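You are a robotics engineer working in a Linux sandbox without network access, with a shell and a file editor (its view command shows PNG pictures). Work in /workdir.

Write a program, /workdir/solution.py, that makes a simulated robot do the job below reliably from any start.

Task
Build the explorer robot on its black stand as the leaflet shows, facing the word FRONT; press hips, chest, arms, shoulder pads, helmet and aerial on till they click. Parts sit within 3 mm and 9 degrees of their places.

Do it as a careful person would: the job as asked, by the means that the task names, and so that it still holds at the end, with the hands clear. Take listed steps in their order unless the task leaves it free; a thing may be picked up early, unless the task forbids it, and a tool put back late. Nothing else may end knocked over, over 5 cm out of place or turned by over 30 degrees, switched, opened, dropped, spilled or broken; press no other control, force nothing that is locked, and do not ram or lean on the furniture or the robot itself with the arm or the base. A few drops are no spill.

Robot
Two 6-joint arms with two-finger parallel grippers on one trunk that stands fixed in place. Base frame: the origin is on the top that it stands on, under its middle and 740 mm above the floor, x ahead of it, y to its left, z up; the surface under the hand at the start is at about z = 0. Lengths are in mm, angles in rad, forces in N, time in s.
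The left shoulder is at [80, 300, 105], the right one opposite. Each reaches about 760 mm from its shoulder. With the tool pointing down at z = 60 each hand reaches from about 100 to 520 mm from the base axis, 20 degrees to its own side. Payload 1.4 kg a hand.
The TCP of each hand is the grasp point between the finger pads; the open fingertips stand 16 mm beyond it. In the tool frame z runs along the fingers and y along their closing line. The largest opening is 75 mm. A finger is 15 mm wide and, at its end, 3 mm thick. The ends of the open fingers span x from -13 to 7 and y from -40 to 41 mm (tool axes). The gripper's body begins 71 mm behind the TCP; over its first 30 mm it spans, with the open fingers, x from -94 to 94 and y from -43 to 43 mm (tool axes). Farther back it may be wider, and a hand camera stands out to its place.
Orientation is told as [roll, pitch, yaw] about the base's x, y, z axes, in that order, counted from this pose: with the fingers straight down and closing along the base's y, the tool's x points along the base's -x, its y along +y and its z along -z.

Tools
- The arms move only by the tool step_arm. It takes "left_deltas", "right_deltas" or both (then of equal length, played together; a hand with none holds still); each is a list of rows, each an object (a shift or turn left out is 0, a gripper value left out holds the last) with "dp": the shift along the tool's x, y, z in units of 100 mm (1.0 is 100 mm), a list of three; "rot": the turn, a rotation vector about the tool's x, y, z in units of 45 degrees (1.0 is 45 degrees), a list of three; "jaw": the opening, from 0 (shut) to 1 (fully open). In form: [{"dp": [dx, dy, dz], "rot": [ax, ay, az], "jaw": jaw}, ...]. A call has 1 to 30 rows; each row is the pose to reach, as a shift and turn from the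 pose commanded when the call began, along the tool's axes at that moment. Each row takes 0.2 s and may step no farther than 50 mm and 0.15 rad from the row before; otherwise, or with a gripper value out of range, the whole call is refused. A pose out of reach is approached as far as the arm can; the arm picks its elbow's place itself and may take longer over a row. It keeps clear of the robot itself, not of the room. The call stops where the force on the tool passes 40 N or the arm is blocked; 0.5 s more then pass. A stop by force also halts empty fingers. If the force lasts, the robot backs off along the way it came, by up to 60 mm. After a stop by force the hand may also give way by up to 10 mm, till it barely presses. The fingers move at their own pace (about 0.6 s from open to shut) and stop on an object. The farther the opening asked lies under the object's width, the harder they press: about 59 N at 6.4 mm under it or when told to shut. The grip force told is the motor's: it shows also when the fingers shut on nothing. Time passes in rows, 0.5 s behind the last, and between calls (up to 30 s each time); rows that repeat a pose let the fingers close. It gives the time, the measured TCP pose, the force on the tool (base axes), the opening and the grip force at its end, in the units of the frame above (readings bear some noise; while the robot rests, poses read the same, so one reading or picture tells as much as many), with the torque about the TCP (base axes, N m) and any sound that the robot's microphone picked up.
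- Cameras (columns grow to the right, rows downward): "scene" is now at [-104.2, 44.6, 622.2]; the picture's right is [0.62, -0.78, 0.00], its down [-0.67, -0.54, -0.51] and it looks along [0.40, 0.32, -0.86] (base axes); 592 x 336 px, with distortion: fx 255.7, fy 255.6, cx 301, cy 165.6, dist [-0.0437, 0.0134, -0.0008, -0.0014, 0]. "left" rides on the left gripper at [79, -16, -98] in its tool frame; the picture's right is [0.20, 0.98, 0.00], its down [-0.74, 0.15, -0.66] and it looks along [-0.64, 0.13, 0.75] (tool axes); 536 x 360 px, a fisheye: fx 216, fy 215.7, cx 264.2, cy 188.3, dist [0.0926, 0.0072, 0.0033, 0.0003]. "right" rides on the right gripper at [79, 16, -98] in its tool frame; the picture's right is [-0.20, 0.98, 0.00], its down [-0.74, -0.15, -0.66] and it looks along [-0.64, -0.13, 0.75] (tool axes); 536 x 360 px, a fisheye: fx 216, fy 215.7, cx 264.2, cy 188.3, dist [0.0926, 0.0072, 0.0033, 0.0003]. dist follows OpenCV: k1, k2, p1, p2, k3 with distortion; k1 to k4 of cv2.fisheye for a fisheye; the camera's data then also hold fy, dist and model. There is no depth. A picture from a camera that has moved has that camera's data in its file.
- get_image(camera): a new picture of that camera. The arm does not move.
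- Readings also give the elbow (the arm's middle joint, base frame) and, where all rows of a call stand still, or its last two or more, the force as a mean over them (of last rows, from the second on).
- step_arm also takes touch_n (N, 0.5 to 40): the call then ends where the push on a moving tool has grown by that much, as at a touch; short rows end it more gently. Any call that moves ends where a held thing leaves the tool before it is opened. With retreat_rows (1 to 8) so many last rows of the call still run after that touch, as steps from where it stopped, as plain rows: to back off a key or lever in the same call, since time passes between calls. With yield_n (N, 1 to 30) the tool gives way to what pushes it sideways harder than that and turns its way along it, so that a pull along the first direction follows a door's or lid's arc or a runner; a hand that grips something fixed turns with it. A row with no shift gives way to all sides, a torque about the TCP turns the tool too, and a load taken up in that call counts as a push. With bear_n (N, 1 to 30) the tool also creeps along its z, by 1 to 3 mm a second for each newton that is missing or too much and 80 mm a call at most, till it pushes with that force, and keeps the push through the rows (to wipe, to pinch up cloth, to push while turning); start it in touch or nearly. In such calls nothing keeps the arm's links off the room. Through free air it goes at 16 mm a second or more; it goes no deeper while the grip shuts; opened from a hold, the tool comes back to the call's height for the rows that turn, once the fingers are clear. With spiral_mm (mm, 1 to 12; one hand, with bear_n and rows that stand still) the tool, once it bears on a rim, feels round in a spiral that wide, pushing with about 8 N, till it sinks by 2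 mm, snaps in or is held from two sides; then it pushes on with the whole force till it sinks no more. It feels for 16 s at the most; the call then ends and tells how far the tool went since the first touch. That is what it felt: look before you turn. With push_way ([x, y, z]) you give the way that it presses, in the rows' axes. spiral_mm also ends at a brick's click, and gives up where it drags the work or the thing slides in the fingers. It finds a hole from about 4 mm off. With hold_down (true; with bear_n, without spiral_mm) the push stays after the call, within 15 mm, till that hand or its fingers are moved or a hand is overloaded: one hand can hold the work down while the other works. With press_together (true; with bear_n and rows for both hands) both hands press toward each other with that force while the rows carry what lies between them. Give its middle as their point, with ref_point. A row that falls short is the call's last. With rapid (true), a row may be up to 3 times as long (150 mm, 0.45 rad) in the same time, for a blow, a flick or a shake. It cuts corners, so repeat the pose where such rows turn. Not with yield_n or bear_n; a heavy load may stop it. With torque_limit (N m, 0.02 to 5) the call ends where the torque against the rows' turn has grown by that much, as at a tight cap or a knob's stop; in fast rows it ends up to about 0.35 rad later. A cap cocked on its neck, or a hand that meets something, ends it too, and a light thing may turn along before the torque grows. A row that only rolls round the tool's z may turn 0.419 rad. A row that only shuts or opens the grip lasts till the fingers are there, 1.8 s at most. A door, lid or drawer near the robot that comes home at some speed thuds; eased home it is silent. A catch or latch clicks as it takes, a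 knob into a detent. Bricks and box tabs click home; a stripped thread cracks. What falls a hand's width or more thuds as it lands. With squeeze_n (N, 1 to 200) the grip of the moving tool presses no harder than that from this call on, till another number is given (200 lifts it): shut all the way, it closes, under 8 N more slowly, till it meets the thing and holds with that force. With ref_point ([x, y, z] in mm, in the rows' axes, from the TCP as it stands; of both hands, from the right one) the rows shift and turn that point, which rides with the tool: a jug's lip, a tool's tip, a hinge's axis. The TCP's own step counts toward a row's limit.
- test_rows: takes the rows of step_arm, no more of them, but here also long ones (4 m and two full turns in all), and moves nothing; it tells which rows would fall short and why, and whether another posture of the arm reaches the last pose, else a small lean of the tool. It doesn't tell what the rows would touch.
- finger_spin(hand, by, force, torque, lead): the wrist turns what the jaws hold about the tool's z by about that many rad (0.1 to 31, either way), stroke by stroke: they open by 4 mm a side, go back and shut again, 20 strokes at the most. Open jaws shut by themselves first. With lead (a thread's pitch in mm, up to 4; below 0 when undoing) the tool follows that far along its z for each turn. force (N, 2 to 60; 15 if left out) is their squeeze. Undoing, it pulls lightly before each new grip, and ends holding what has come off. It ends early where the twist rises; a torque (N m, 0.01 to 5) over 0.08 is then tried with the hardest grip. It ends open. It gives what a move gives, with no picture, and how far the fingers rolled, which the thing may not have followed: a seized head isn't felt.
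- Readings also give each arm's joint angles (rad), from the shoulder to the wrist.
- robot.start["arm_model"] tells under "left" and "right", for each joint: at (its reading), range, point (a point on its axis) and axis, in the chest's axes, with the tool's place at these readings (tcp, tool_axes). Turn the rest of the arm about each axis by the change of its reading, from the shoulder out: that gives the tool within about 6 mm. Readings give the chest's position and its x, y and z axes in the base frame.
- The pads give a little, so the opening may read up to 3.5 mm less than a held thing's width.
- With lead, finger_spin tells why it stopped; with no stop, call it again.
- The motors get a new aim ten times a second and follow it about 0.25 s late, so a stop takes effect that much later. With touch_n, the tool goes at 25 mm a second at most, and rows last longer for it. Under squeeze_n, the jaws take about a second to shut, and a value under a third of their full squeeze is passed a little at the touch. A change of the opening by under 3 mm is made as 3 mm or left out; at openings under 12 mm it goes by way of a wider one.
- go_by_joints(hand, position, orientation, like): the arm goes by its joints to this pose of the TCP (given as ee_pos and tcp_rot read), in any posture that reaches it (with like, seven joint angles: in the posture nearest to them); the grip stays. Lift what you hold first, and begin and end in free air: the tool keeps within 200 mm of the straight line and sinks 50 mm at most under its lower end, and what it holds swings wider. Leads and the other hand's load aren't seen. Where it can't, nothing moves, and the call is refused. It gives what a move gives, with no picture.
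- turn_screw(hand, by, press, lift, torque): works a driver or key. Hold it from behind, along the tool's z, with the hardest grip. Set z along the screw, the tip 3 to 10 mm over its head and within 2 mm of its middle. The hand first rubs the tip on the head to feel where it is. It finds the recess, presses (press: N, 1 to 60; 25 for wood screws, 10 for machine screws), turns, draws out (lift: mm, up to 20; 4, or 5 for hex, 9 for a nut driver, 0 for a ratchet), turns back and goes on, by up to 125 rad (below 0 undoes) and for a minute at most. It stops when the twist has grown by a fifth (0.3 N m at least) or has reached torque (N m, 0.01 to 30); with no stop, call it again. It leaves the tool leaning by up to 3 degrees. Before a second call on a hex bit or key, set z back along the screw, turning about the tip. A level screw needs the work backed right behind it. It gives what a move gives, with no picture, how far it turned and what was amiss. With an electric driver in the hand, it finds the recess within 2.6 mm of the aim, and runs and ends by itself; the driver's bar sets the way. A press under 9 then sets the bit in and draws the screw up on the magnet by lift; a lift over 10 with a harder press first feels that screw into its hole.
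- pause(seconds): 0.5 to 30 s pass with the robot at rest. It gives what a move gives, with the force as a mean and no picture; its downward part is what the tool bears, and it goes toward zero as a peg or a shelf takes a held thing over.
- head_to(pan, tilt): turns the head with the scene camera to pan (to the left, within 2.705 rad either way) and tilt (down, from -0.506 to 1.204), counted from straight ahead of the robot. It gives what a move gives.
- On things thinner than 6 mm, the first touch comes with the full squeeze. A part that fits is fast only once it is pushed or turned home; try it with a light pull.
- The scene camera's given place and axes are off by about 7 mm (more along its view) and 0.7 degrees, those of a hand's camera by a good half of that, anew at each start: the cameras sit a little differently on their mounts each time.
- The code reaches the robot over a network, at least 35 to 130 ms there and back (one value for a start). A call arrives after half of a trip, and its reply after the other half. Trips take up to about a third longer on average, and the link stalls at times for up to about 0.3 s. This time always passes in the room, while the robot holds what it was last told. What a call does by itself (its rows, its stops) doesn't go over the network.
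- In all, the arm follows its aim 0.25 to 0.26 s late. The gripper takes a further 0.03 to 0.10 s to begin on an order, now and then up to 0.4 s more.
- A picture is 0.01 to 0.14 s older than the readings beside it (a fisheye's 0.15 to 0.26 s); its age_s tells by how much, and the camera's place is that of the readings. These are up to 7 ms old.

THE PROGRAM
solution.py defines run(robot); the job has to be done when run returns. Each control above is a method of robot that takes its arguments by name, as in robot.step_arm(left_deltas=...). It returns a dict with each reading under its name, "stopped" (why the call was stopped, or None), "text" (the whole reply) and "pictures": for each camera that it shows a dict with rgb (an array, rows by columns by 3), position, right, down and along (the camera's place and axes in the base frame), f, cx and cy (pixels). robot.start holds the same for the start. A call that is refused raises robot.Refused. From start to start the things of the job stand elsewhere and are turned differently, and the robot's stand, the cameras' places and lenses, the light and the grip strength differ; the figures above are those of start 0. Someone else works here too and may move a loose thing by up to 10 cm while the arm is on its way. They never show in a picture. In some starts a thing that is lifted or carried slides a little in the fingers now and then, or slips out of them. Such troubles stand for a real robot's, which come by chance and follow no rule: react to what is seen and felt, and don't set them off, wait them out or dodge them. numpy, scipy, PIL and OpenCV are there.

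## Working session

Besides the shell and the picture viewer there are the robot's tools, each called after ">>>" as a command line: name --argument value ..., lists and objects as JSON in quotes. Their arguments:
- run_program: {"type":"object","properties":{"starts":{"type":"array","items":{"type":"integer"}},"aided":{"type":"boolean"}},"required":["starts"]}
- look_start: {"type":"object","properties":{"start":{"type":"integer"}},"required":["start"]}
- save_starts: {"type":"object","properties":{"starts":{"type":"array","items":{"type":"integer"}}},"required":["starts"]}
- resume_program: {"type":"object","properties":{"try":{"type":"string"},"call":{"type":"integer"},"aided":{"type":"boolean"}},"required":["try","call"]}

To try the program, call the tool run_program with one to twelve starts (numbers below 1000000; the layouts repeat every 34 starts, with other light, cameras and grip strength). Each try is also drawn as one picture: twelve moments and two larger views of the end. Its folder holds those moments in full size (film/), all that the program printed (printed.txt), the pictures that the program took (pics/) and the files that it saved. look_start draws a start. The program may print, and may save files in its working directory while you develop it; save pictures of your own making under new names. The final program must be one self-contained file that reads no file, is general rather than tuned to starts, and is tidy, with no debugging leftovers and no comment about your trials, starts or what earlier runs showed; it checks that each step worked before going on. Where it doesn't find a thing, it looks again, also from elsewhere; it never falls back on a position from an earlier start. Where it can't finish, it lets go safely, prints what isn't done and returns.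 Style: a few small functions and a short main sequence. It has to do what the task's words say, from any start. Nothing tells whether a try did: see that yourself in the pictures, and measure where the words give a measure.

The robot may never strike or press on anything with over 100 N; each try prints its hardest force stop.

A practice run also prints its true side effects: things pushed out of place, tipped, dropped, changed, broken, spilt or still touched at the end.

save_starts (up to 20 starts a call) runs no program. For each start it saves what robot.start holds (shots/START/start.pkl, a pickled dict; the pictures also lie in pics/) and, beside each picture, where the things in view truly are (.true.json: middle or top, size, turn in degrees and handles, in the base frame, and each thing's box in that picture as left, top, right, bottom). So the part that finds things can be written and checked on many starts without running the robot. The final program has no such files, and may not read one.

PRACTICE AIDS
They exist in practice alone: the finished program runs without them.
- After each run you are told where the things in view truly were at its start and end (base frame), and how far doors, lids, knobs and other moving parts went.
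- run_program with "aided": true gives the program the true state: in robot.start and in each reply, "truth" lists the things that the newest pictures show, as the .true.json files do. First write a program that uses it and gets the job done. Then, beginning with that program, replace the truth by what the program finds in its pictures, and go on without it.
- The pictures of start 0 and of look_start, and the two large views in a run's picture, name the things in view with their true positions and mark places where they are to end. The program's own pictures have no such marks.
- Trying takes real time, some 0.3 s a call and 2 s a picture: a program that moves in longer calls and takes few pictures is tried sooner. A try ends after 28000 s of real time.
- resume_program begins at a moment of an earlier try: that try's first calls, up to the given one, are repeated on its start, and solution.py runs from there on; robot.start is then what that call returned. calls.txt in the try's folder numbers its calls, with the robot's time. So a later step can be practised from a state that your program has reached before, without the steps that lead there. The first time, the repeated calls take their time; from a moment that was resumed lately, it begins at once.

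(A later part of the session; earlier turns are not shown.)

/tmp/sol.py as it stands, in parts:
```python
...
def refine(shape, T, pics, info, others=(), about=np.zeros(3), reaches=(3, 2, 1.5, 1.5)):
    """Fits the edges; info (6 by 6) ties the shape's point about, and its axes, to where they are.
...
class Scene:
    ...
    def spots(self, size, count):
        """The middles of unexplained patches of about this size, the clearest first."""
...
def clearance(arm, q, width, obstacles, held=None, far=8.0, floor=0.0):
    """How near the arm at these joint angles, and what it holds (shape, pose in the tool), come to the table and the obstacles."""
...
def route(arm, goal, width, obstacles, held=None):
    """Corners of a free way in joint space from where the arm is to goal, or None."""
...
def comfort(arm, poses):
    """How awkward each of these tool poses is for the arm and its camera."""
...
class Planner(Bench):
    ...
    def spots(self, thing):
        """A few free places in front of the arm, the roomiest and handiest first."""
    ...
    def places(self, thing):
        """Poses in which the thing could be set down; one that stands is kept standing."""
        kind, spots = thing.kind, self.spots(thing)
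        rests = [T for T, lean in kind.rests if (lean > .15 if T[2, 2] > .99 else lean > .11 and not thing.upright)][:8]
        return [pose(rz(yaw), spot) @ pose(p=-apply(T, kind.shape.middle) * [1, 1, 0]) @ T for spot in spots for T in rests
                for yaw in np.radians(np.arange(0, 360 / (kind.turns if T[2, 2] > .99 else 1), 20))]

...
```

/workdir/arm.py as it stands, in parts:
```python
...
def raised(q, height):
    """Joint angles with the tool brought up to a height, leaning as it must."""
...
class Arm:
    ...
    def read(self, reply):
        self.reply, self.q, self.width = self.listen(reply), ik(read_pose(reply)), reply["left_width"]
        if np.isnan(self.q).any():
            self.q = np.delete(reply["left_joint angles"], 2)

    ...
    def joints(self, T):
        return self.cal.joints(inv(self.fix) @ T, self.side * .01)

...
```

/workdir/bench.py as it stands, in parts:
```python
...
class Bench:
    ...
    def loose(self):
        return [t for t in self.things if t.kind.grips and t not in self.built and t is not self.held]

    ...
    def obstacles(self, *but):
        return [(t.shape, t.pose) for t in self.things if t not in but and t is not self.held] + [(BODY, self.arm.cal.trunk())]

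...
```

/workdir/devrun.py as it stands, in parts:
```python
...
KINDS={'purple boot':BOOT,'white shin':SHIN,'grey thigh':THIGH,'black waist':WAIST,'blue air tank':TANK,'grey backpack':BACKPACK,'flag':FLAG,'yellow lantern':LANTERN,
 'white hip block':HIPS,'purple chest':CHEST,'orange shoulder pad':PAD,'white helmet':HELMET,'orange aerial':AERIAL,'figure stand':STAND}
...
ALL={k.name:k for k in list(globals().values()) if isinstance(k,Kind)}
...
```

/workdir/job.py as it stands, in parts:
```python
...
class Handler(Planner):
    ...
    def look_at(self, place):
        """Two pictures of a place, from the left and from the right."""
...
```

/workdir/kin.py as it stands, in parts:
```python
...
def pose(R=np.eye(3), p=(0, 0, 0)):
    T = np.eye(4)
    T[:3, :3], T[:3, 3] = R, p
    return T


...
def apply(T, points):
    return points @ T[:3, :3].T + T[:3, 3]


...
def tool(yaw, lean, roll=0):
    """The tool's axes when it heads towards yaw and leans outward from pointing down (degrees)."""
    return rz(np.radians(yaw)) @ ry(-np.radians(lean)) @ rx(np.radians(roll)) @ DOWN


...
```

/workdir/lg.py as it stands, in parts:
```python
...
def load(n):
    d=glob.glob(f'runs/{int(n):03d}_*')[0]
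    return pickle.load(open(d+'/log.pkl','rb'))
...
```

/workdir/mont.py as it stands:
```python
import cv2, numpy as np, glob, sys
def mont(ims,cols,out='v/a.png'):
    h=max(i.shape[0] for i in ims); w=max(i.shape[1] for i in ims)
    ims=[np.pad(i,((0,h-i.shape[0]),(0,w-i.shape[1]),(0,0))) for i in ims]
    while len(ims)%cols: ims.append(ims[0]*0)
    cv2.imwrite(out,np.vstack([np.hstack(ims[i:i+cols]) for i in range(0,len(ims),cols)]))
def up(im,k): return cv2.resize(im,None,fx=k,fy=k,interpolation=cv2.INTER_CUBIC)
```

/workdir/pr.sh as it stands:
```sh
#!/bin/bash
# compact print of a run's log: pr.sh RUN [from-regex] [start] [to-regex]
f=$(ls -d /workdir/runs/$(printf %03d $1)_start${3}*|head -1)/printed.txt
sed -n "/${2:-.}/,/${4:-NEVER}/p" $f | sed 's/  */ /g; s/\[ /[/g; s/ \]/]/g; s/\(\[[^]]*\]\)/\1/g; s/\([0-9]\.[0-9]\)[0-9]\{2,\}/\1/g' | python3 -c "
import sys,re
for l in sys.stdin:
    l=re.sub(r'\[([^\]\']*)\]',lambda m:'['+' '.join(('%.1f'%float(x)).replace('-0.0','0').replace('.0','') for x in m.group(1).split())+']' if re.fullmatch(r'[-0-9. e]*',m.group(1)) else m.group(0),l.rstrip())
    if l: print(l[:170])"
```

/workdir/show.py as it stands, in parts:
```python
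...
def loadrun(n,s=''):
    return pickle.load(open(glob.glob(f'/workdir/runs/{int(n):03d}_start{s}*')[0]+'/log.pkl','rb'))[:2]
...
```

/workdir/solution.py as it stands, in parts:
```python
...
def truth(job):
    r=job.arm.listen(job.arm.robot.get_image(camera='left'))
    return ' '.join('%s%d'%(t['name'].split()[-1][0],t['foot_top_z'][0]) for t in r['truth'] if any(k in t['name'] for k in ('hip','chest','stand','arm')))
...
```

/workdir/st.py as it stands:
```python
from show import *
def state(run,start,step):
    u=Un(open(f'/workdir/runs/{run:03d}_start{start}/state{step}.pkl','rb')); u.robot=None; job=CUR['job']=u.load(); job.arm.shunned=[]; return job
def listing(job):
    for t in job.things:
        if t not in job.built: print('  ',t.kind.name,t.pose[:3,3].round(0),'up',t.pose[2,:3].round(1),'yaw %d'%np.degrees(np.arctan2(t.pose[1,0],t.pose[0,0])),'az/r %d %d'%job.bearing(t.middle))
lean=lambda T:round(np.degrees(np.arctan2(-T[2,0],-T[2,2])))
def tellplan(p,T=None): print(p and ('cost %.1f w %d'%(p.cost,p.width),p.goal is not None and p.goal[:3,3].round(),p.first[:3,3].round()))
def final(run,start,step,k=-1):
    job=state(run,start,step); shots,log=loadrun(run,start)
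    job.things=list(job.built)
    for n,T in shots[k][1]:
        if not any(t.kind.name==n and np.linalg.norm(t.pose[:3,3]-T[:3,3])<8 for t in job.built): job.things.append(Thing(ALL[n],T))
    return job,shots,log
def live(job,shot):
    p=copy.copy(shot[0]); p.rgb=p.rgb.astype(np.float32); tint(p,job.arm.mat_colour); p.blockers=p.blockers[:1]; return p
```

```bash
cd /workdir; for d in runs/03[5-9]_* runs/040_*; do awk -v d=${d#runs/} '/^[0-9]+ /{s=$2" "$3} /SLID/{l=$0; getline; print d,s,l,"|",substr($0,1,4),substr($0,index($0,"at"),32)}' $d/printed.txt; done | sed 's/  */ /g; s/\[ /[/g; s/(call//' | cut -c1-150; cat fit.py
```

```text
037_start3 shoulder pad SLID 0.27 0.35 [-0.24 -0.66 0.35 -1.62 1.64 -0.01] | S at [0.46 0.05 22.12] rot [-0.2
038_start3 shoulder pad SLID 0.17 0.23 [-0.4 -0.98 -0.01 -2.23 2.23 0.16] | S at [1.01 -0.33 -8.56] rot [-3.3
039_start3 shoulder pad SLID 0.15 0.2 [-0.4 -0.88 0.08 -2.09 2.06 0.16] | S at [0.53 -0.38 -8.58] rot [-3.4
040_start0 left arm SLID 0.25 0.34 [-0.96 -1.66 0.24 -1.09 1.25 0.01] | S at [2.75 -2.63 3.48] rot [-0.8
040_start11 hips  SLID 0.15 0.39 [0.76 0.24 2.12 0.12 -0.8 0. ] | se seen helmet 0.27 [-0.09 2.82 
040_start12 left arm SLID 0.2 0.26 [-2.21 -2.73 0.64 -2.23 2.27 -0.01] | S at [0.66 -0.27 21.39] rot [-0.2
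040_start5 right arm SLID 0.12 0.18 [0.77 0.06 2.42 -0.18 0.74 0. ] | se seen helmet 0.25 [4.66 2.52 
040_start5 right arm SLID 0.15 0.28 [0.78 0.03 2.59 0. -0.37 -0.01] | se seen aerial 0.33 [5.22 2.61 
040_start5 backpack  SLID 0.16 0.27 [-3. 3.47 4.71 13.66 12.58 -0.46] | S at [-0.04 -4.55 -7.25] rot [-20.
040_start9 hips  SLID 0.07 0.09 [-2.64 -4.17 3.12 -8.22 5.01 -0.11] | ot other rest 0.15 0.12 [-0.81 0
040_start9 waist  SLID 0.12 0.23 [0.38 -1.04 2.01 0.39 0.42 0. ] | S at [-2. -0.98 20.3 ] rot [-1.0
from shapes import *

class Outline:
    """Points on the edges of a shape that a picture can show, each with the paints expected on its two sides."""

    def __init__(self, shape, T, pic, others=(), spacing=3.0):
        eye = pic.pose[:3, 3]; self.pic = pic; shape = pic.own or shape
        facing = shape.planes @ (inv(T) @ pic.pose[:, 3]) > 0
        a, b, f, g = shape.edges.T
        sharp = np.einsum("ij,ij->i", shape.planes[f, :3], shape.planes[g, :3]) < .9
        a, b, f, g = shape.edges[(facing[f] != facing[g]) | (facing[f] & sharp)].T
        corners = pic.project(apply(T, shape.points))
        count = np.minimum(np.linalg.norm(corners[a] - corners[b], axis=1) / spacing + .65, 60).astype(int)
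        part = (np.arange(count.sum()) - np.repeat(np.cumsum(count) - count, count) + .5) / np.repeat(count, count)
        a, b, f = (np.repeat(v, count) for v in (a, b, f))
        P = apply(T, shape.points[a] + (shape.points[b] - shape.points[a]) * part[:, None])
        along = unit(shape.points[b] - shape.points[a]) @ T[:3, :3].T
        ray, far = unit(P - eye), np.linalg.norm(P - eye, axis=1)
        side = unit(np.cross(ray, along) + 1e-9)
        rays = unit(np.vstack([ray - side * .002, ray + side * .002]))
        reach, face = shape.cast(T, eye, rays)
        paint, own = np.where(reach < np.inf, shape.paint[face], ANY), reach < np.inf
        for other, U in [*others, *pic.blockers]:
            d, k = other.cast(U, eye, rays)
            paint, own, reach = np.where(d < reach, other.paint[k], paint), own & (reach <= d), np.minimum(d, reach)
        reach, face, paint, own = (v.reshape(2, -1) for v in (reach, face, paint, own))
        mine = own & (shape.solid[face] == shape.solid[f])
        seen = mine.any(0) & (mine | (reach > far * .985)).all(0)
        flush = own.all(0) & (paint[0] == paint[1]) & ((shape.planes[face[0], :3] * shape.planes[face[1], :3]).sum(1) > .9)
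        uv = pic.project(P)
        keep = seen & ~flush & pic.shows(uv)
        self.points, self.uv, self.paint, self.source = P[keep], uv[keep], paint[:, keep], (a[keep], b[keep], part[keep])
        step = pic.project(P + along * .1)[keep] - self.uv
        across = pic.project(P + side * .1)[keep] - self.uv
        self.normal = unit(step[:, ::-1] * [1, -1] + 1e-12)
        gain = (across * self.normal).sum(1) * 10
        self.normal *= np.sign(gain)[:, None]
        self.slope = side[keep] * np.abs(gain)[:, None]
        self.weight = np.where(self.paint[0] == self.paint[1], .3, 1.0)

    def motion(self, pivot):
        """Pixels that each edge point moves across its edge for a shift, and a turn about pivot, of the shape."""
        return np.hstack([self.slope, np.cross(self.points - pivot, self.slope)])

    def profile(self, reach):
        """How well the picture shows each edge, and how steeply its colour changes, at half-pixel steps across it."""
        n = int(2 * reach); s = np.arange(-n - 5, n + 6) / 2
        uv = self.uv[:, None] + self.normal[:, None] * s[:, None]
        along = self.normal[:, None, ::-1] * [1, -1]
        c = sum(sample(self.pic.rgb, uv + k * along) for k in (-1, 0, 1)) / 3
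        cut = lambda v, k: v[:, 5 + k:v.shape[1] - 5 + k]
        level = np.sqrt(cut(c, 0).sum(-1) + 30) * .8
        fine, wide = (np.linalg.norm(cut(c, k) - cut(c, -k), axis=-1) / level for k in (2, 5))
        peak = cut(np.pad(fine, ((0, 0), (5, 5)), "edge"), -2) + cut(np.pad(fine, ((0, 0), (5, 5)), "edge"), 2)
        strong = np.minimum(fine, wide) * np.clip(2 * fine / (peak + 1e-3), 0, 1.5) ** 2
        score = strong / (strong + 1.5)
        if self.pic.tints is not None:
            tints = sample(self.pic.tints, uv)
            for k, way in ((0, -4), (1, 4)):
                mine, facing = self.paint[k, :, None], self.paint[1 - k, :, None]
                like = likeness(cut(tints, way), np.where(mine == ANY, facing, mine))
                score *= np.where(mine == ANY, 1 - .5 * like * (facing != ANY), np.minimum(.15 + 1.4 * like, 1))
        return score, fine * level

    def misses(self, reach):
        """Pixels from each edge point to the edge that the picture shows, and how far that can be trusted."""
        score, fine = self.profile(reach + .5)
        s = (np.arange(fine.shape[1]) - fine.shape[1] // 2) / 2
        l, m, r = fine[:, :-2], fine[:, 1:-1], fine[:, 2:]
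        value = score[:, 1:-1] * (m >= l) * (m > r)
        i, k = np.arange(len(m)), (value / (1 + (s[1:-1] / reach) ** 2)).argmax(1)
        l, m, r = l[i, k], m[i, k], r[i, k]
        return s[1:-1][k] + np.clip((r - l) / (2 * m - l - r + 1e-6), -1, 1) / 4, value[i, k] * self.weight

def search(shape, T, pics, axes, spans, others=(), pivot=None, steps=7):
    """The best pose on a lattice about T; axes are the six-vectors of shift and turn along which it spans."""
    pivot = apply(T, shape.middle) if pivot is None else pivot
    lattice = np.stack(np.meshgrid(*[np.linspace(-s, s, 2 * steps + 1) for s in spans]), -1).reshape(-1, len(spans)) @ axes
    total = np.zeros(len(lattice))
    for pic in pics:
        line = Outline(shape, T, pic, others, 4.0)
        if len(line.uv):
            offset = np.rint(2 * line.motion(pivot) @ lattice.T).astype(int)
            n = min(np.abs(offset).max() + 1, 120)
            score = line.profile(n / 2)[0]
            width = int(n / steps / 2) * 2 + 1
            score = cv2.blur(cv2.dilate(score, np.ones((1, width), np.uint8)), (width, 1))
            total += line.weight @ np.take_along_axis(score, np.clip(offset, -n, n) + n, 1)
    return moved(T, lattice[total.argmax()], pivot)

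def refine(shape, T, pics, info, others=(), about=np.zeros(3), reaches=(3, 2, 1.5, 1.5)):
    """Fits the edges; info (6 by 6) ties the shape's point about, and its axes, to where they are.

    Gives the pose, the share of edges found and their number."""
    anchor = T @ pose(p=about)
    for reach in reaches:
        pivot = apply(T, about); J, e, w, full = [np.zeros((0, 6))], [[]], [[]], [[]]
        for pic in pics:
            line = Outline(shape, T, pic, others)
            if len(line.uv):
                miss, trust = line.misses(reach)
                J.append(line.motion(pivot)); e.append(miss); w.append(trust); full.append(line.weight)
        J, e, w, full = (np.concatenate(v) for v in (J, e, w, full))
        d, off = np.zeros(6), difference(anchor, T @ pose(p=about))
        for scale in (reach / 2, reach / 3, reach / 3):
            W = w / (1 + ((e - J @ d) / scale) ** 2) ** 2
            d = np.linalg.solve(J.T * W @ J + info, J.T * W @ e + info @ off)
        T = moved(T, d, pivot)
    return T, float(W.sum() / (full.sum() + 3)), float(full.sum())

LEVEL = np.eye(6)[[0, 1, 5]]
STANDING = np.diag([1e-2, 1e-2, 1e4, 1e7, 1e7, 3.0])
LEANING = np.diag([1e-2, 1e-2, 3, 300, 300, 3.0])
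```

```bash
cd /workdir; cat show.py | head -30; cat > t62.py <<'EOF'
from st import *
import glob
NAME={v.name:k for k,v in KINDS.items()}; NAME['left arm']=NAME['right arm']='white arm'
for d in sorted(glob.glob('runs/0[34]*_start*')):
    run,start=int(d[5:8]),int(d.split('start')[1])
    if run not in map(int,sys.argv[1:]): continue
    try: shots,log=loadrun(run,start)
    except Exception as e: continue
    prev=None; n=0
    for i,(pic,things,held,ih,k) in enumerate(shots):
        if not held: prev=None; continue
        T=pic.tool@ih; c=apply(T,ALL[held].shape.middle)
        tr=[t for t in log[k-1][2].get('truth',[]) if t['name']==NAME[held]]
        if not tr: continue
        t=min(tr,key=lambda t:np.linalg.norm(t['centre']-c))
        if prev is None:
            n+=1; e=(t['centre']-c)
            tilt=np.degrees(np.arccos(min(1,T[2,2])))
            if 2.6<np.linalg.norm(e)<40 or abs(tilt-t['tilt'])>2.5: print(run,start,i,held,'err',e.round(1),'tool',(e@pic.tool[:3,:3]).round(1),'tilt %.1f true %.1f'%(tilt,t['tilt']))
        prev=1
    print(run,start,'carried',n)
EOF
python3 t62.py 40 | cut -c1-130
```

```text
from devrun import *
from look import virt
from mont import *
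import glob
def loadrun(n,s=''):
    return pickle.load(open(glob.glob(f'/workdir/runs/{int(n):03d}_start{s}*')[0]+'/log.pkl','rb'))[:2]
def overlay(shot,k=2):
    p,things,held,in_hand,idx=shot[:5]
    im=up(p.rgb[:,:,::-1].copy(),k); p=copy.copy(p); p.rgb=p.rgb.astype(np.float32)
    L=[(ALL[n].shape,T) for n,T in things if n!=held and n in ALL]
    if held: L.append((ALL[held].shape,p.tool@in_hand))
    p.blockers=p.blockers[:1]
    for s,T in L:
        if np.linalg.norm(T[:3,3]-p.pose[:3,3])>330 or not p.shows(p.project(apply(T,s.middle)),-40): continue
        for u in Outline(s,T,p,[o for o in L if o[1] is not T],3).uv: cv2.circle(im,(int((u[0]+.5)*k*8-4),int((u[1]+.5)*k*8-4)),6,(0,255,255),-1,cv2.LINE_AA,3)
    return im
if __name__=='__main__':
    shots,log=loadrun(*sys.argv[1].split(':'))
    ims=[overlay(shots[int(i)])[80:640,236:836] for i in sys.argv[2:]]
    print(len(shots)); mont(ims,min(3,len(ims)))
40 0 17 boot err [ 2.   9.7 -0. ] tool [ 5.   7.9 -3.2] tilt 0.5 true 0.0
40 0 23 boot err [ 1.9  9.3 -0.4] tool [ 5.1  7.5 -2.7] tilt 0.3 true 1.0
40 0 29 shin err [ 0.4 11.3  0.6] tool [ 6.7  7.8 -4.9] tilt 0.1 true 0.0
40 0 35 shin err [ 2.4  9.4 -0.6] tool [ 4.9  8.  -2.4] tilt 0.1 true 0.0
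40 0 41 thigh err [ 0.2 11.3 -0.2] tool [ 7.5  7.6 -3.8] tilt 0.6 true 1.0
40 0 47 thigh err [1.9 9.2 0.6] tool [ 4.6  7.6 -3.1] tilt 0.2 true 1.0
40 0 58 chest err [-6.8  6.3  0.2] tool [ 3.7  8.1 -2.5] tilt 1.3 true 1.0
40 0 74 hips err [1.  9.9 0.9] tool [-7.   6.7  2.7] tilt 0.6 true 1.0
40 0 111 waist err [ 1.3 11.7 -0.1] tool [-7.4  7.9  4.7] tilt 0.2 true 0.0
40 0 117 chest err [ 3.4 12.4  0.4] tool [-8.9  7.3  5.9] tilt 0.7 true 1.0
40 0 125 right arm err [-1.3 11.1  0.3] tool [-5.5  9.1  3.4] tilt 3.0 true 3.0
40 0 131 left arm err [-10.    8.1  -0.1] tool [12.5  1.7 -2.5] tilt 0.1 true 0.0
40 0 135 left arm err [ 1.2  6.7 -0.1] tool [-3.9  4.3  3.5] tilt 3.5 true 3.0
40 0 147 shoulder pad err [-8.   6.1  0.2] tool [-2.6  9.7  1.3] tilt 0.4 true 0.0
40 0 carried 14
40 10 2 boot err [11.2 -7.1 -0.3] tool [-10.8   2.5   7.2] tilt 0.2 true 0.0
40 10 8 boot err [10.5 -3.4  0.3] tool [-10.9  -1.5  -0.4] tilt 0.1 true 0.0
40 10 12 boot err [ 9.5 -6.1  0.7] tool [-9.8  2.2  5.3] tilt 0.3 true 0.0
40 10 18 shin err [10.8 -7.4 -0.5] tool [-10.7   2.4   7.2] tilt 0.2 true 0.0
40 10 24 shin err [10.1 -7.2 -0.1] tool [-11.5   2.    4. ] tilt 0.9 true 1.0
40 10 30 thigh err [10.1 -7.5  0.5] tool [-11.2   1.7   5.4] tilt 0.1 true 0.0
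40 10 51 thigh err [10.3 -7.9  0.4] tool [-10.8   1.3   7.1] tilt 0.4 true 1.0
40 10 66 chest err [10.6 -3.3  0.2] tool [-8.8  0.8  6.8] tilt 1.0 true 1.0
40 10 84 hips err [10.1 -6.7 -0.7] tool [ -1.7 -11.9   1.7] tilt 0.4 true 0.0
40 10 90 waist err [10.8 -6.9  0.2] tool [-11.2   2.7   5.6] tilt 0.4 true 0.0
40 10 96 chest err [12.9 -4.6  0.5] tool [ -5.  -12.4   2.7] tilt 1.1 true 2.0
40 10 119 right arm err [16.8 -8.4 -0.1] tool [-13.5   1.   13. ] tilt 1.5 true 2.0
40 10 123 right arm err [12.2 -7.4  0.9] tool [ -2.6 -14.1   0.8] tilt 3.3 true 3.0
40 10 129 left arm err [17.3 -6.9  0.5] tool [-16.7   2.1   8.2] tilt 0.4 true 1.0
40 10 133 left arm err [ 8.6 -6.8  1.1] tool [ -1.4 -11.   -0.4] tilt 3.6 true 4.0
40 10 171 backpack err [10.2 -8.1  0.2] tool [-11.6   1.2   5.8] tilt 0.8 true 1.0
40 10 178 tank err [10.9 -8.8  0.7] tool [-11.7   2.    7.4] tilt 0.5 true 1.0
40 10 184 tank err [10.1 -7.4  0.7] tool [-10.5  -4.1   5.6] tilt 0.3 true 1.0
40 10 carried 18
40 11 2 boot err [ 5.7 -5.1  0.2] tool [-6.7  0.   3.8] tilt 0.5 true 1.0
40 11 8 boot err [ 4.5 -5.2  0.3] tool [-6.  -0.8  3.3] tilt 0.4 true 0.0
40 11 14 shin err [ 4.9 -5.9 -0. ] tool [-6.5 -0.9  4. ] tilt 0.1 true 0.0
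40 11 20 shin err [ 4.3 -5.1  0.4] tool [-5.8 -0.7  3.2] tilt 0.1 true 0.0
40 11 26 thigh err [ 5.3 -6.3  0.5] tool [-7.4 -1.2  3.3] tilt 0.0 true 0.0
40 11 32 thigh err [ 4.  -5.1  0.6] tool [-5.9 -1.   2.5] tilt 0.1 true 0.0
40 11 42 right arm err [16.2 -2.2  1.2] tool [ -9.1 -12.4   5.6] tilt 1.1 true 1.0
40 11 54 hips err [ 4.2 -5.2  0.3] tool [ 0.6 -6.6 -0.7] tilt 0.7 true 1.0
40 11 60 waist err [ 4.7 -5.  -0. ] tool [-6.1 -0.4  3.2] tilt 0.5 true 0.0
40 11 82 chest err [ 5.6 -4.2 -0.1] tool [-0.7 -6.9  0.6] tilt 0.5 true 1.0
40 11 88 right arm err [ 6.7 -6.1 -0. ] tool [ 0.1 -9.   0. ] tilt 3.2 true 3.0
40 11 96 left arm err [17.4 -5.2 -0.2] tool [-15.9  -2.4   8.6] tilt 0.5 true 1.0
40 11 100 left arm err [ 2.2 -5.4  0.8] tool [ 1.3 -5.3 -2.2] tilt 3.8 true 4.0
40 11 122 backpack err [ 4.1 -7.3 -0.3] tool [-7.  -2.5  3.9] tilt 0.5 true 0.0
40 11 128 tank err [ 4.5 -7.2  0.4] tool [-7.1 -1.6  4.5] tilt 0.4 true 2.0
40 11 134 tank err [ 3.9 -5.7 -0.4] tool [-5.1 -3.   3.6] tilt 0.4 true 0.0
40 11 152 flag err [ 6.4 -3.2 -0. ] tool [-3.2 -6.3  1.4] tilt 0.9 true 1.0
40 11 158 lantern err [ 4.8 -3.3 -0.2] tool [-4.8 -2.   2.7] tilt 0.5 true 1.0
40 11 carried 18
40 12 2 boot err [12.8  6.6 -0.2] tool [-3.8 13.6  2.6] tilt 0.2 true 0.0
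40 12 8 boot err [12.1  6.3  0.3] tool [-3.7 13.   2. ] tilt 0.1 true 0.0
40 12 14 shin err [12.4  6.8  0.1] tool [-3.5 13.6  2.1] tilt 0.3 true 0.0
40 12 20 shin err [12.2  7.1  0.1] tool [-3.  13.7  1.8] tilt 0.3 true 0.0
40 12 41 thigh err [12.9  5.8  0.5] tool [-4.7 13.2  2. ] tilt 0.3 true 0.0
40 12 47 thigh err [12.2  6.7  0. ] tool [-3.5 13.4  1.8] tilt 0.4 true 1.0
40 12 118 hips err [12.2  7.5 -0.2] tool [-9.9 -3.6  9.7] tilt 0.6 true 1.0
40 12 124 waist err [12.   7.4 -0.3] tool [-11.4  -3.6   7.5] tilt 0.4 true 1.0
40 12 130 chest err [12.3  7.   0.2] tool [-10.8  -3.2   8.6] tilt 1.2 true 1.0
40 12 158 right arm err [16.5  8.4  0.1] tool [-12.3  -4.2  13.2] tilt 0.9 true 1.0
40 12 214 right arm err [14.1  7.   0.2] tool [-12.8  -5.3   7.5] tilt 3.4 true 3.0
40 12 220 left arm err [15.1  6.5  0.5] tool [-9.2 13.   4.3] tilt 0.4 true 1.0
40 12 224 left arm err [11.1  5.6  0.5] tool [-9.8 -3.8  6.6] tilt 3.5 true 4.0
40 12 carried 13
40 5 2 boot err [1.4 7.7 0.4] tool [ 3.9  6.2 -2.9] tilt 0.6 true 1.0
40 5 8 boot err [3.2 6.1 0.4] tool [ 2.1  6.5 -1. ] tilt 0.4 true 0.0
40 5 14 shin err [ 1.4  7.4 -0.6] tool [ 4.3  5.9 -1.9] tilt 0.5 true 1.0
40 5 20 shin err [2.6 6.5 0.4] tool [ 2.4  6.3 -1.9] tilt 0.6 true 1.0
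40 5 26 thigh err [2.1 7.6 0.6] tool [ 3.3  6.6 -2.7] tilt 0.5 true 0.0
40 5 32 thigh err [3.5 6.7 0.2] tool [ 2.   7.1 -1.6] tilt 0.4 true 0.0
40 5 38 hips err [ 1.7  7.  -0.6] tool [-5.   4.1  3.3] tilt 0.6 true 0.0
40 5 44 waist err [ 3.2  8.7 -1. ] tool [-6.2  3.9  5.8] tilt 0.4 true 0.0
40 5 50 chest err [ 5.  10.2 -0.2] tool [-7.5  4.4  7.3] tilt 1.0 true 1.0
40 5 99 right arm err [-7.1  5.2  0.8] tool [ 1.7  7.4 -4.6] tilt 0.7 true 1.0
40 5 117 right arm err [0.8 8.2 0.1] tool [-4.5  5.5  4.1] tilt 2.9 true 3.0
40 5 123 left arm err [-10.9   2.6   0.1] tool [ 9.8  1.  -5.3] tilt 0.5 true 1.0
40 5 127 left arm err [3.8 4.2 0.6] tool [-4.2  0.3  3.8] tilt 3.4 true 4.0
40 5 164 backpack err [3.2 7.7 0.3] tool [ 2.9  7.5 -1.9] tilt 0.2 true 0.0
40 5 184 tank err [ 4.   7.8 -0.3] tool [ 2.6  8.2 -1.5] tilt 0.5 true 0.0
40 5 207 tank err [ 5.1  9.9 -0.9] tool [-5.9  7.3  6. ] tilt 0.3 true 1.0
40 5 220 tank err [4.6 7.5 0.6] tool [ 0.1  8.8 -0.8] tilt 0.4 true 1.0
40 5 carried 17
40 9 2 boot err [10.4 -2.2  0.8] tool [-8.1  5.6  4. ] tilt 0.5 true 0.0
40 9 8 boot err [10.5 -1.1 -0.4] tool [-6.8  6.5  4.7] tilt 0.2 true 0.0
40 9 14 shin err [11.9 -1.8 -0.2] tool [-8.3  6.8  5.5] tilt 0.3 true 0.0
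40 9 20 shin err [10.9 -1.7  0.2] tool [-9.   6.4  0.7] tilt 1.2 true 2.0
40 9 26 thigh err [11.6 -2.2  0.6] tool [-9.1  6.4  4.1] tilt 0.3 true 0.0
40 9 32 thigh err [10.2 -1.2  0.7] tool [-7.7  6.1  3.3] tilt 0.4 true 1.0
40 9 38 chest err [15.9  2.1 -0.4] tool [-12.4  -3.5   9.5] tilt 1.3 true 1.0
40 9 82 hips err [11.2 -1.5  0.5] tool [-8.8  6.6  2.5] tilt 0.3 true 1.0
40 9 88 waist err [11.  -2.3  2.2] tool [-9.7  5.9  1.8] tilt 0.5 true 1.0
40 9 94 chest err [19.8  5.5  0.6] tool [-17.7  -8.9   5.8] tilt 0.4 true 5.0
40 9 98 chest err [12.1  0.2 -0. ] tool [-7.2 -8.4  5. ] tilt 1.2 true 1.0
40 9 105 right arm err [13.6 -2.5  0.2] tool [ -6.2 -11.7   4. ] tilt 2.7 true 3.0
40 9 111 left arm err [20.9  0.5 -0.2] tool [-18.1   4.3   9.6] tilt 0.4 true 0.0
40 9 115 left arm err [ 9.6 -1.2  0.1] tool [-4.7 -7.8  3.3] tilt 3.9 true 4.0
40 9 127 shoulder pad err [17.5  2.5  0.3] tool [  3.  -17.3   1.8] tilt 0.5 true 1.0
40 9 137 backpack err [ 9.9 -2.1  0.7] tool [-8.   5.3  3.4] tilt 0.5 true 0.0
40 9 143 tank err [10.6 -3.7  0.1] tool [-8.9  4.2  5.4] tilt 0.2 true 1.0
40 9 149 tank err [10.7 -2.5  0.4] tool [-9.2  4.2  4.3] tilt 0.4 true 1.0
40 9 carried 18
```

```bash
cd /workdir; ./pr.sh 40 "^13 " 5 "^14 " | head -24; cat > t63.py <<'EOF'
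from st import *
shots,log=loadrun(40,5)
for i in range(163,170):
    pic,things,held,ih,k=shots[i]
    print(i,held,k,[(t['centre'],t['tilt'],t['yaw']) for t in log[k-1][2].get('truth',[]) if 'backpack' in t['name'] or 'chest' in t['name']])
EOF
python3 t63.py; python3 show.py 40:5 164 165 166
```

```text
13 backpack (call 532) wall 1210 cpu 300
 plan 5.5 w 59 lean 28.0
 seen backpack 0.28 [-0.1 0 0 0 0 -0.2]
 gripped -0.9 share 0.39 in hand [-1.5 0.1 1.4 0 0.4 0]
 S 0.33 0.28 [0 0.6 -0.6] at [0.4 -0.3 18.6] rot [-0.2 0.1 0.2]
 S 0.38 0.24 [-0.1 -0.1 -0.3] at [2.1 -1.8 4.5] rot [-0.2 0 0.1]
 engaged [0.1 1.2 -7.1] [-0.1 0.8 -11.7] [-1 -0.7 1.3]
 SLID 0.16 0.27 [-3 3.5 4.7 13.7 12.6 -0.5]
 S 0.27 0.21 [0.3 -0.2 0.1] at [0 -4.5 -7.2] rot [-20.9 -1.4 -0.1]
 down [0.3 -18.6 14.9] [-1.6 1.7 10.9] rot [-2.7 1.3 1.6]
 mounted 0.0 [0 0 -12 0 0 0]
step 14: the backpack is not home
found 23 missing [] []
14 tank (call 582) wall 1296 cpu 319
163 None 538 [([228.0, 92.0, 11.0], 0, -101.0), ([439.0, 239.0, 178.0], 0, -136.0)]
164 backpack 542 [([453.0, 224.0, 203.0], 0, -135.0), ([439.0, 239.0, 178.0], 0, -136.0)]
165 backpack 544 [([451.0, 224.0, 189.0], 0, -135.0), ([439.0, 239.0, 178.0], 0, -136.0)]
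166 backpack 547 [([454.0, 224.0, 172.0], 3, -135.0), ([439.0, 239.0, 178.0], 0, -136.0)]
167 None 551 [([454.0, 228.0, 173.0], 0, -134.0), ([439.0, 242.0, 179.0], 0, -134.0)]
168 None 555 [([454.0, 228.0, 173.0], 0, -134.0), ([439.0, 242.0, 179.0], 0, -134.0)]
169 None 557 [([454.0, 228.0, 173.0], 0, -134.0), ([439.0, 242.0, 179.0], 0, -134.0)]
222
```

View /workdir/v/a.png

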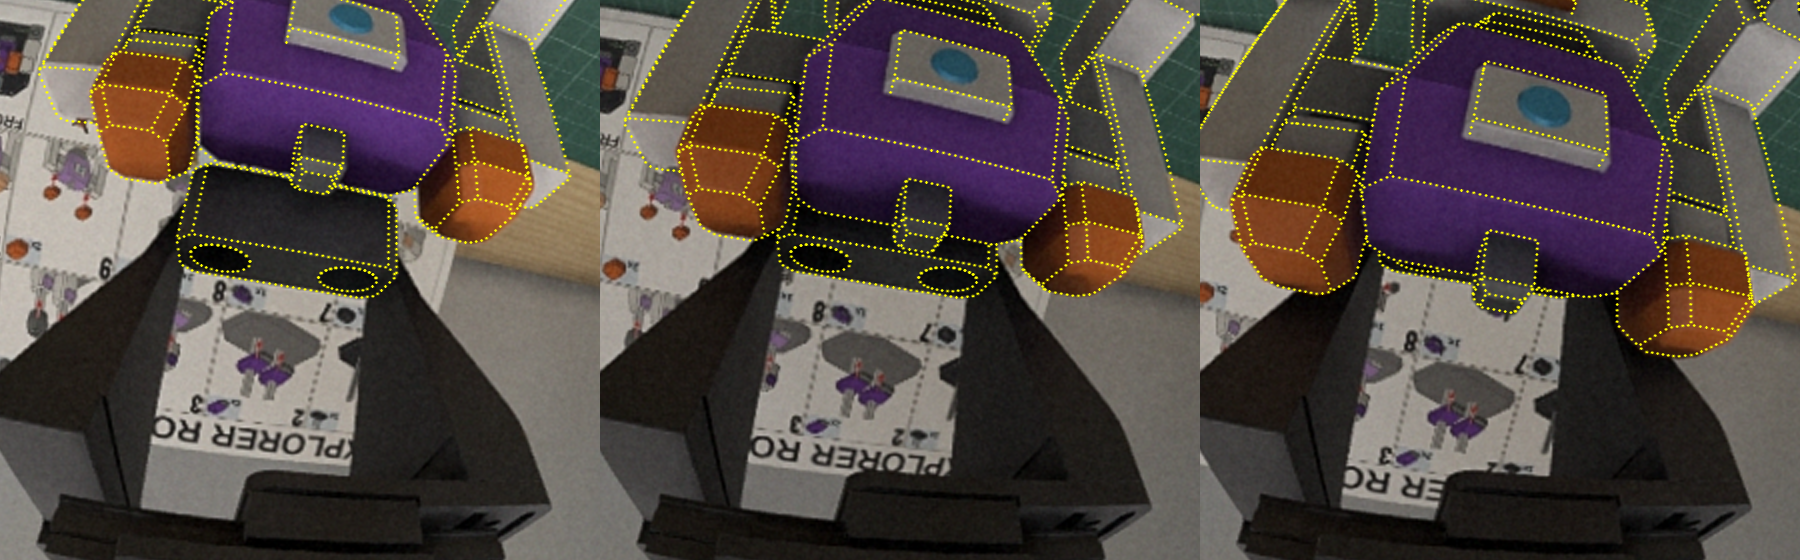

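```bash
cd /workdir; cat > t63.py <<'EOF'
from st import *
import collections
for start in (5,10,11,9):
    shots,log=loadrun(40,start); job=state(40,start,13)
    for i,(pic,things,held,ih,k) in enumerate(shots):
        if held not in('backpack','tank'): continue
        p=live(job,shots[i]); T=p.tool@ih
        if T[2,3]<140: continue
        L=[(ALL[n].shape,U,n) for n,U in things if np.linalg.norm(U[:3,3]-T[:3,3])<150 and not (n==held and np.linalg.norm(U[:3,3]-T[:3,3])<22 and held=='backpack')]
        a=refine(ALL[held].shape,T,[p],np.diag([9,9,9,1e5,1e5,1e5]),[l[:2] for l in L if not(l[2]==held and np.linalg.norm(l[1][:2,3]-T[:2,3])<10)])[1:]
        out='%d %d %s %.2f/%d'%(start,i,held,*a)
        p.blockers=p.blockers+[(ALL[held].shape,T)]
        for s,U,n in L:
            if n in('chest','backpack') and n!=held: out+=' %s %.2f/%d'%(n,*refine(s,U,[p],np.diag([10,10,30,1e7,1e7,1e3]),[l[:2] for l in L if l[1] is not U])[1:])
        print(out,end=' | ')
    print()
EOF
python3 t63.py
```

```text
5 164 backpack 0.35/190 chest 0.28/282 | 5 165 backpack 0.38/139 chest 0.24/294 | 5 166 backpack 0.16/38 chest 0.22/348 | 5 184 tank 0.34/78 chest 0.10/238 backpack 0.07/63 | 5 185 tank 0.30/65 chest 0.04/274 backpack 0.10/35 | 5 186 tank 0.29/65 chest 0.06/272 backpack 0.07/33 | 5 187 tank 0.26/64 chest 0.05/276 backpack 0.11/31 | 5 188 tank 0.29/65 chest 0.05/272 backpack 0.07/36 | 5 189 tank 0.29/61 chest 0.07/271 backpack 0.10/31 | 5 190 tank 0.27/78 chest 0.06/275 backpack 0.05/37 | 5 207 tank 0.32/78 chest 0.03/113 backpack 0.07/175 | 5 208 tank 0.28/76 chest 0.05/115 backpack 0.10/151 | 5 209 tank 0.28/77 chest 0.04/111 backpack 0.10/155 | 5 210 tank 0.32/79 chest 0.05/112 backpack 0.10/152 | 5 211 tank 0.29/79 chest 0.05/114 backpack 0.08/154 | 5 212 tank 0.31/78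 chest 0.04/120 backpack 0.09/146 | 5 213 tank 0.30/78 chest 0.02/108 backpack 0.08/155 | 5 214 tank 0.31/77 chest 0.05/115 backpack 0.08/156 | 5 215 tank 0.31/77 chest 0.05/115 backpack 0.09/152 | 5 216 tank 0.24/52 chest 0.03/92 backpack 0.05/172 | 5 220 tank 0.32/76 chest 0.06/213 backpack 0.05/43 | 5 221 tank 0.22/63 chest 0.04/228 backpack 0.04/12 | 
10 171 backpack 0.34/192 chest 0.15/295 | 10 172 backpack 0.43/138 chest 0.16/311 | 10 173 backpack 0.39/141 chest 0.15/313 | 10 174 backpack 0.10/22 chest 0.13/373 | 10 178 tank 0.32/77 chest 0.25/253 backpack 0.39/62 | 10 179 tank 0.27/59 chest 0.08/319 backpack 0.06/26 | 10 180 tank 0.24/50 chest 0.27/322 backpack 0.16/21 | 10 184 tank 0.31/77 chest 0.24/182 backpack 0.15/41 | 10 185 tank 0.29/57 chest 0.27/181 backpack 0.02/8 | 
11 122 backpack 0.42/162 chest 0.17/276 | 11 123 backpack 0.47/141 chest 0.29/286 | 11 124 backpack 0.20/42 chest 0.29/330 | 11 128 tank 0.22/69 backpack 0.34/55 chest 0.34/257 | 11 129 tank 0.16/51 backpack 0.31/25 chest 0.33/264 | 11 130 tank 0.14/38 backpack 0.12/15 chest 0.31/297 | 11 134 tank 0.34/73 backpack 0.43/35 chest 0.36/203 | 11 135 tank 0.23/55 backpack 0.40/12 chest 0.34/212 | 11 136 tank 0.17/41 backpack 0.30/10 chest 0.34/243 | 
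9 137 backpack 0.33/186 chest 0.16/277 | 9 138 backpack 0.38/138 chest 0.25/299 | 9 139 backpack 0.18/46 chest 0.28/338 | 9 143 tank 0.28/79 backpack 0.21/64 chest 0.28/253 | 9 144 tank 0.27/64 backpack 0.14/36 chest 0.22/259 | 9 145 tank 0.17/47 backpack 0.32/32 chest 0.27/306 | 9 149 tank 0.30/77 backpack 0.28/42 chest 0.26/210 | 9 150 tank 0.22/62 backpack 0.12/14 chest 0.29/217 | 9 151 tank 0.14/49 backpack 0.19/13 chest 0.31/231 | 
```

```bash
cd /workdir; ./pr.sh 40 "^14 " 5 | grep -v "^ S\|engaged" | uniq -c | cut -c1-150 | head -24; ./pr.sh 40 "^15 " 10 | uniq -c | head -12; cat > t64.py <<'EOF'
from st import *
for start,step in ((5,14),(10,15)):
    job,shots,log=final(40,start,step); arm=job.arm
    pic,things,held,ih,k=shots[-1]; arm.read(log[k-1][2] if 'left_width' in log[k-1][2] else log[k-2][2]); arm.width=15
    thing=min([t for t in job.loose() if t.kind is TANK],key=lambda t:-t.pose[2,3]); job.held,job.in_hand=thing,ih; thing.pose=arm.tool()@ih
    G=inv(ih); print(start,'G',G[:3,3].round(),'lean',lean(G),'tilt',G[2,1].round(2),'spots',np.round(job.spots(thing)).tolist())
    P=job.places(thing); c=comfort(arm,np.array(P)@G); print(len(P),np.sort(c)[:5],thing.upright)
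    for n in (k+1,k+2,k+3,k+6): 
        if n<len(log) and 'left_width' in log[n][2]:
            arm.read(log[n][2]); print(n,arm.tool()[:3,3].round(),lean(arm.tool()),'clear',round(clearance(arm,arm.q,15,job.obstacles(),(thing.shape,ih),20),1),(arm.tool()@ih)[2,2].round(2))
EOF
python3 t64.py
```

```text
      1 14 tank (call 582) wall 1296 cpu 319
      1  plan 2.4 w 16 lean 36.0
      1  seen tank 0.26 [-0.4 0.1 0 0 0 -4.8]
      1  gripped -1.4 share 0.29 in hand [0.1 0 -1.3 -1.9 0.1 -2.4]
      1 step 15: the backpack is not where it was
      1 found 23 missing [] []
      1  plan 3.1 w 16 lean 40.0
      1  seen tank 0.28 [-0.6 0.4 0 0 0 4.9]
      1  gripped -1.6 share 0.23 in hand [0.7 0 0.3 4.3 0.1 5.3]
      1  down [-1.1 -1.8 9.6] [1.2 -0.2 0.5] rot [-0.1 0.4 0.2]
      1  mounted 0.09 [-0.2 0.4 0.4 -0.2 -0.1 1.9]
      1 15 tank (call 706) wall 1553 cpu 351
      1  plan 1.1 w 16 lean 32.0
      1  seen tank 0.26 [0 0.3 0 0 0 6.7]
      1  gripped -1.6 share 0.28 in hand [0.5 0.1 -0.7 -3 0 -5]
      1 step 16: the backpack is not where it was
      9 step 16: there is no place for the tank
      1 not mounted: tank, helmet, aerial, flag, lantern
      1 15 tank (call 609) wall 1312 cpu 286
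      1  plan 1.0 w 16 lean 32.0
      1  seen tank 0.31 [-0.1 -0.1 0 0 0 -2.9]
      1  gripped -1.2 share 0.26 in hand [-1.7 0 -0.2 6.2 -0.5 9.5]
      1  S 0.32 0.15 [0 -0.1 0.9] at [1.1 -0.3 21] rot [-0.1 0.3 0]
      1  S 0.29 0.03 [0 0 0.1] at [2.5 -3.4 4.5] rot [-0.6 -0.2 -0.4]
      1 step 16: the backpack is not where it was
      9 step 16: no free way
      1 not mounted: tank, helmet, aerial, flag, lantern
5 G [ 1. -3. 38.] lean 32 tilt 0.0 spots [[273.0, 168.0, -0.0], [236.0, 257.0, -0.0], [209.0, 314.0, -0.0], [224.0, 109.0, -0.0]]
4 [inf inf inf inf] True
718 [429. 205. 264.] 32 clear 20 1.0
719 [428. 205. 285.] 35 clear 20 1.0
720 [426. 205. 306.] 38 clear 20 0.99
723 [423. 205. 368.] 49 clear 20 0.95
10 G [ 2. -5. 38.] lean 32 tilt 0.0 spots [[294.0, 164.0, 0.0], [294.0, 422.0, 0.0], [375.0, 411.0, 0.0], [249.0, 102.0, 0.0]]
4 [1.76  3.008   inf   inf] True
621 [318. 423. 218.] 29 clear 20 0.95
622 [296. 416.  57.] 31 clear 19.0 1.0
623 [296. 417.  37.] 31 clear -0.5 1.0
626 [256. 437. 215.] 18 clear 20 0.97
```

```bash
cd /workdir; cat > t64.py <<'EOF'
from st import *
job,shots,log=final(40,10,15); arm=job.arm
print(len(log))
for n in range(620,len(log)):
    r=log[n][2]
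    if 'left_width' in r:
        arm.read(r); print(n,log[n][0],arm.tool()[:3,3].round(),lean(arm.tool()),r['left_width'],r['stopped'],'clear',round(clearance(arm,arm.q,arm.width,job.obstacles(),None,40),1))
listing(job)
EOF
python3 t64.py; python3 -c "
import json;d=json.load(open('/workdir/runs/007_start0/truth.json'));print(len(d))"
```

```text
628
620 step_arm [421. 221. 246.] 31 14.8 None clear -0.6
621 step_arm [318. 423. 218.] 29 14.8 None clear 40
622 step_arm [296. 416.  57.] 31 14.6 None clear 29.6
623 step_arm [296. 417.  37.] 31 14.6 None clear 21.3
624 step_arm [297. 417.  37.] 32 40.6 None clear 21.4
625 step_arm [305. 398.  70.] 32 40.6 None clear 19.6
626 step_arm [256. 437. 215.] 18 74.6 None clear 40
627 step_arm [267. 414. 182.] 11 74.6 None clear 40
   stand [423. 254.   0.] up [0. 0. 1.] yaw -133 az/r -6 370
   leaflet [669. 130.  -0.] up [-0. -0.  1.] yaw -131 az/r -15 640
   tank [430. 218. 204.] up [-0. -0.  1.] yaw -133 az/r -12 388
   rack [223. -43.  -0.] up [-0.  0.  1.] yaw 46 az/r -63 377
   flag [247. -64.   4.] up [-0.1 -0.   1. ] yaw -134 az/r -64 412
   lantern [200. -21.   4.] up [0. 0. 1.] yaw -124 az/r -65 347
   helmet [291. 311.   0.] up [ 0. -0.  1.] yaw -78 az/r 3 239
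   aerial [274. 509.   0.] up [0. 0. 1.] yaw 39 az/r 43 310
22
```

```bash
cd /workdir; cat > t64.py <<'EOF'
from st import *
job,shots,log=final(40,10,15); arm=job.arm
tank=[t for t in job.loose() if t.kind is TANK][0]; arm.read(log[623][2]); tank.pose=arm.tool()@shots[-1][3]; tank.pose[2,3]=0
arm.read(log[625][2]); arm.fix=np.eye(4)
def travel(T,o):
    g=arm.joints(T); t=time.time(); w=route(arm,g,o,job.obstacles()); print(T[:3,3].round(),lean(T),w and len(w),'%.1fs'%(time.time()-t),'start clear',[round(clearance(arm,raised(arm.q,h),o,job.obstacles(),None,30)) for h in (70,90,110,130,180,240,300)])
job.travel=travel; job.look=lambda:0
seat=job.seat()
for _ in range(2): job.look_at(apply(seat.at(seat.entry/2),seat.kind.shape.middle))
print(arm.q.round(2),[raised(arm.q,h).round(2) for h in (130,240)])
EOF
python3 t64.py
```

```text
[356. 206. 262.] 38 None 2.2s start clear [20, 17, 17, 13, 30, 30, 30]
[360. 278. 266.] 35 2 1.6s start clear [20, 17, 17, 13, 30, 30, 30]
[319. 219. 260.] 32 None 1.1s start clear [20, 17, 17, 13, 30, 30, 30]
[326. 289. 253.] 24 2 1.0s start clear [20, 17, 17, 13, 30, 30, 30]
[-0.2   0.12  1.92  1.26  2.07  1.89] [array([-0.2 ,  0.02,  1.79,  1.4 ,  2.08,  1.88]), array([-0.2 , -0.22,  1.61,  1.45,  2.08,  1.76])]
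```

```bash
cd /workdir; ./pr.sh 40 "^16 " 9 | uniq -c | cut -c1-170 | tail -32; echo; ./pr.sh 40 "^6 " 12 "^7 " | grep -v "^ S\|engaged" | cut -c1-150
```

```text
      1 16 helmet (call 526) wall 1231 cpu 281
      1  plan 2.1 w 32 lean 32.0
      1  seen helmet 0.27 [0.2 -0.3 0 0 0 -0.1]
      1  gripped -0.6 share 0.33 in hand [0.5 0.2 1.4 -0.3 0.1 -0.6]
      1  S 0.31 0.26 [0.1 0.1 -0.3] at [0 -1.2 20.6] rot [-0.1 -0.2 0.1]
      1  S 0.37 0.29 [0 0 0.3] at [1.9 -3.1 5] rot [-0.2 -0.2 0.2]
      1  engaged [-1.9 0.6 -2.1] [-1 -0.7 -9.6] [-0.8 -1.1 -0.7]
      1  S 0.35 0.27 [0 0.1 0.4] at [-0.1 0 -9.6] rot [-2.2 -2.4 0.1]
      1  down [0.8 0.3 1.1] [1.6 0 1.9] rot [0.2 -0.2 -0.1]
      1  press 26 [3.3 -3.6 -6.5] [2.6 -0.6 19.4] 8 1 rot [-1 -0.9 0.1]
      1  mounted 0.39 [0 -0.1 -0.1 0 0 0.5]
      1 17 aerial (call 550) wall 1287 cpu 287
      1 step 18: the aerial cannot be brought to its place
      1 found 23 missing [] []
      1 step 18: the aerial cannot be brought to its place
      1 found 23 missing [] []
      1 step 18: the aerial cannot be brought to its place
      1 found 23 missing [] []
      1 step 18: the aerial cannot be brought to its place
      1 found 23 missing [] []
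      1 step 18: the aerial cannot be brought to its place
      1 found 23 missing [] []
      1 step 18: the aerial cannot be brought to its place
      1 found 23 missing [] []
      1 step 18: the aerial cannot be brought to its place
      1 found 23 missing [] []
      1 step 18: the aerial cannot be brought to its place
      1 found 23 missing [] []
      1 step 18: the aerial cannot be brought to its place
      1 found 23 missing [] []
      1 step 18: the aerial cannot be brought to its place
      1 not mounted: aerial, flag, lantern

6 hips (call 166) wall 417 cpu 108
found 23 missing [] [('helmet', 726.0, 475.0, [-1.0, -0.0, 0.0])]
 pinch helmet 0.0 tilt -0.0 tip z 12.67 30.79 0.0 by 98.0 miss [5.8 5.9 19.9]
found 23 missing [] [('helmet', 761.0, 498.0, [0.0, -0.0, 1.0])]
 gone? aerial 455.64
 gone? right arm 3924.5
 gone? chest 7382.54
 gone? helmet 684.9
found 23 missing [] [('helmet', 721.0, 209.0, [-0.8, -0.0, -0.6])]
step 7: the helmet is out of reach
found 23 missing [] [('helmet', 762.0, 499.0, [0.0, -0.0, 1.0])]
 plan 1.2 w 31.6 lean 28.0
 other rest 0.09 0.09 [0 0 1]
 seen hips 0.09 [0.2 0 0 0 0 0.1]
step 7: the grip on the hips is wrong
 gone? hips 618.3
 gone? hips 708.94
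found 23 missing [] [('hips', 414.0, 558.0, [0.0, 0.0, 1.0])]
 plan 2.2 w 11.6 lean 28.0
 other rest 0.16 0.16 [0 0 1]
 seen hips 0.16 [0.3 -0.3 0 0 0 -1]
step 7: the grip on the hips is wrong
found 23 missing [] []
 plan 4.2 w 31.6 lean 16.0
 other rest 0.14 0.14 [0 0 1]
 seen hips 0.14 [0.1 -0.1 0 0 0 0.2]
step 7: the grip on the hips is wrong
 gone? hips 635.95
step 7: a pose was out of reach
 gone? hips 933.27
 gone? hips 693.08
found 23 missing [] [('hips', 396.0, 555.0, [0.0, -0.0, 1.0])]
 plan 4.6 w 11.6 lean 44.0
 other rest 0.14 0.14 [0 0 1]
 seen hips 0.14 [0.2 0.1 0 0 0 0.6]
 gripped -0.4 share 0.26 in hand [0.5 0.2 -0.3 0.1 -0.1 0]
 down [0.5 0 1.8] [1 -0.1 2.1] rot [-0.3 0.5 -0.2]
 press 38 [8.4 -1.9 -14] [5.2 -0.2 27.2] 1 0 rot [-1.4 -2.3 -1.1]
 mounted 0.43 [-0.2 0.1 -0.1 -0.1 -0.1 -0.3]
7 waist (call 336) wall 849 cpu 258
```

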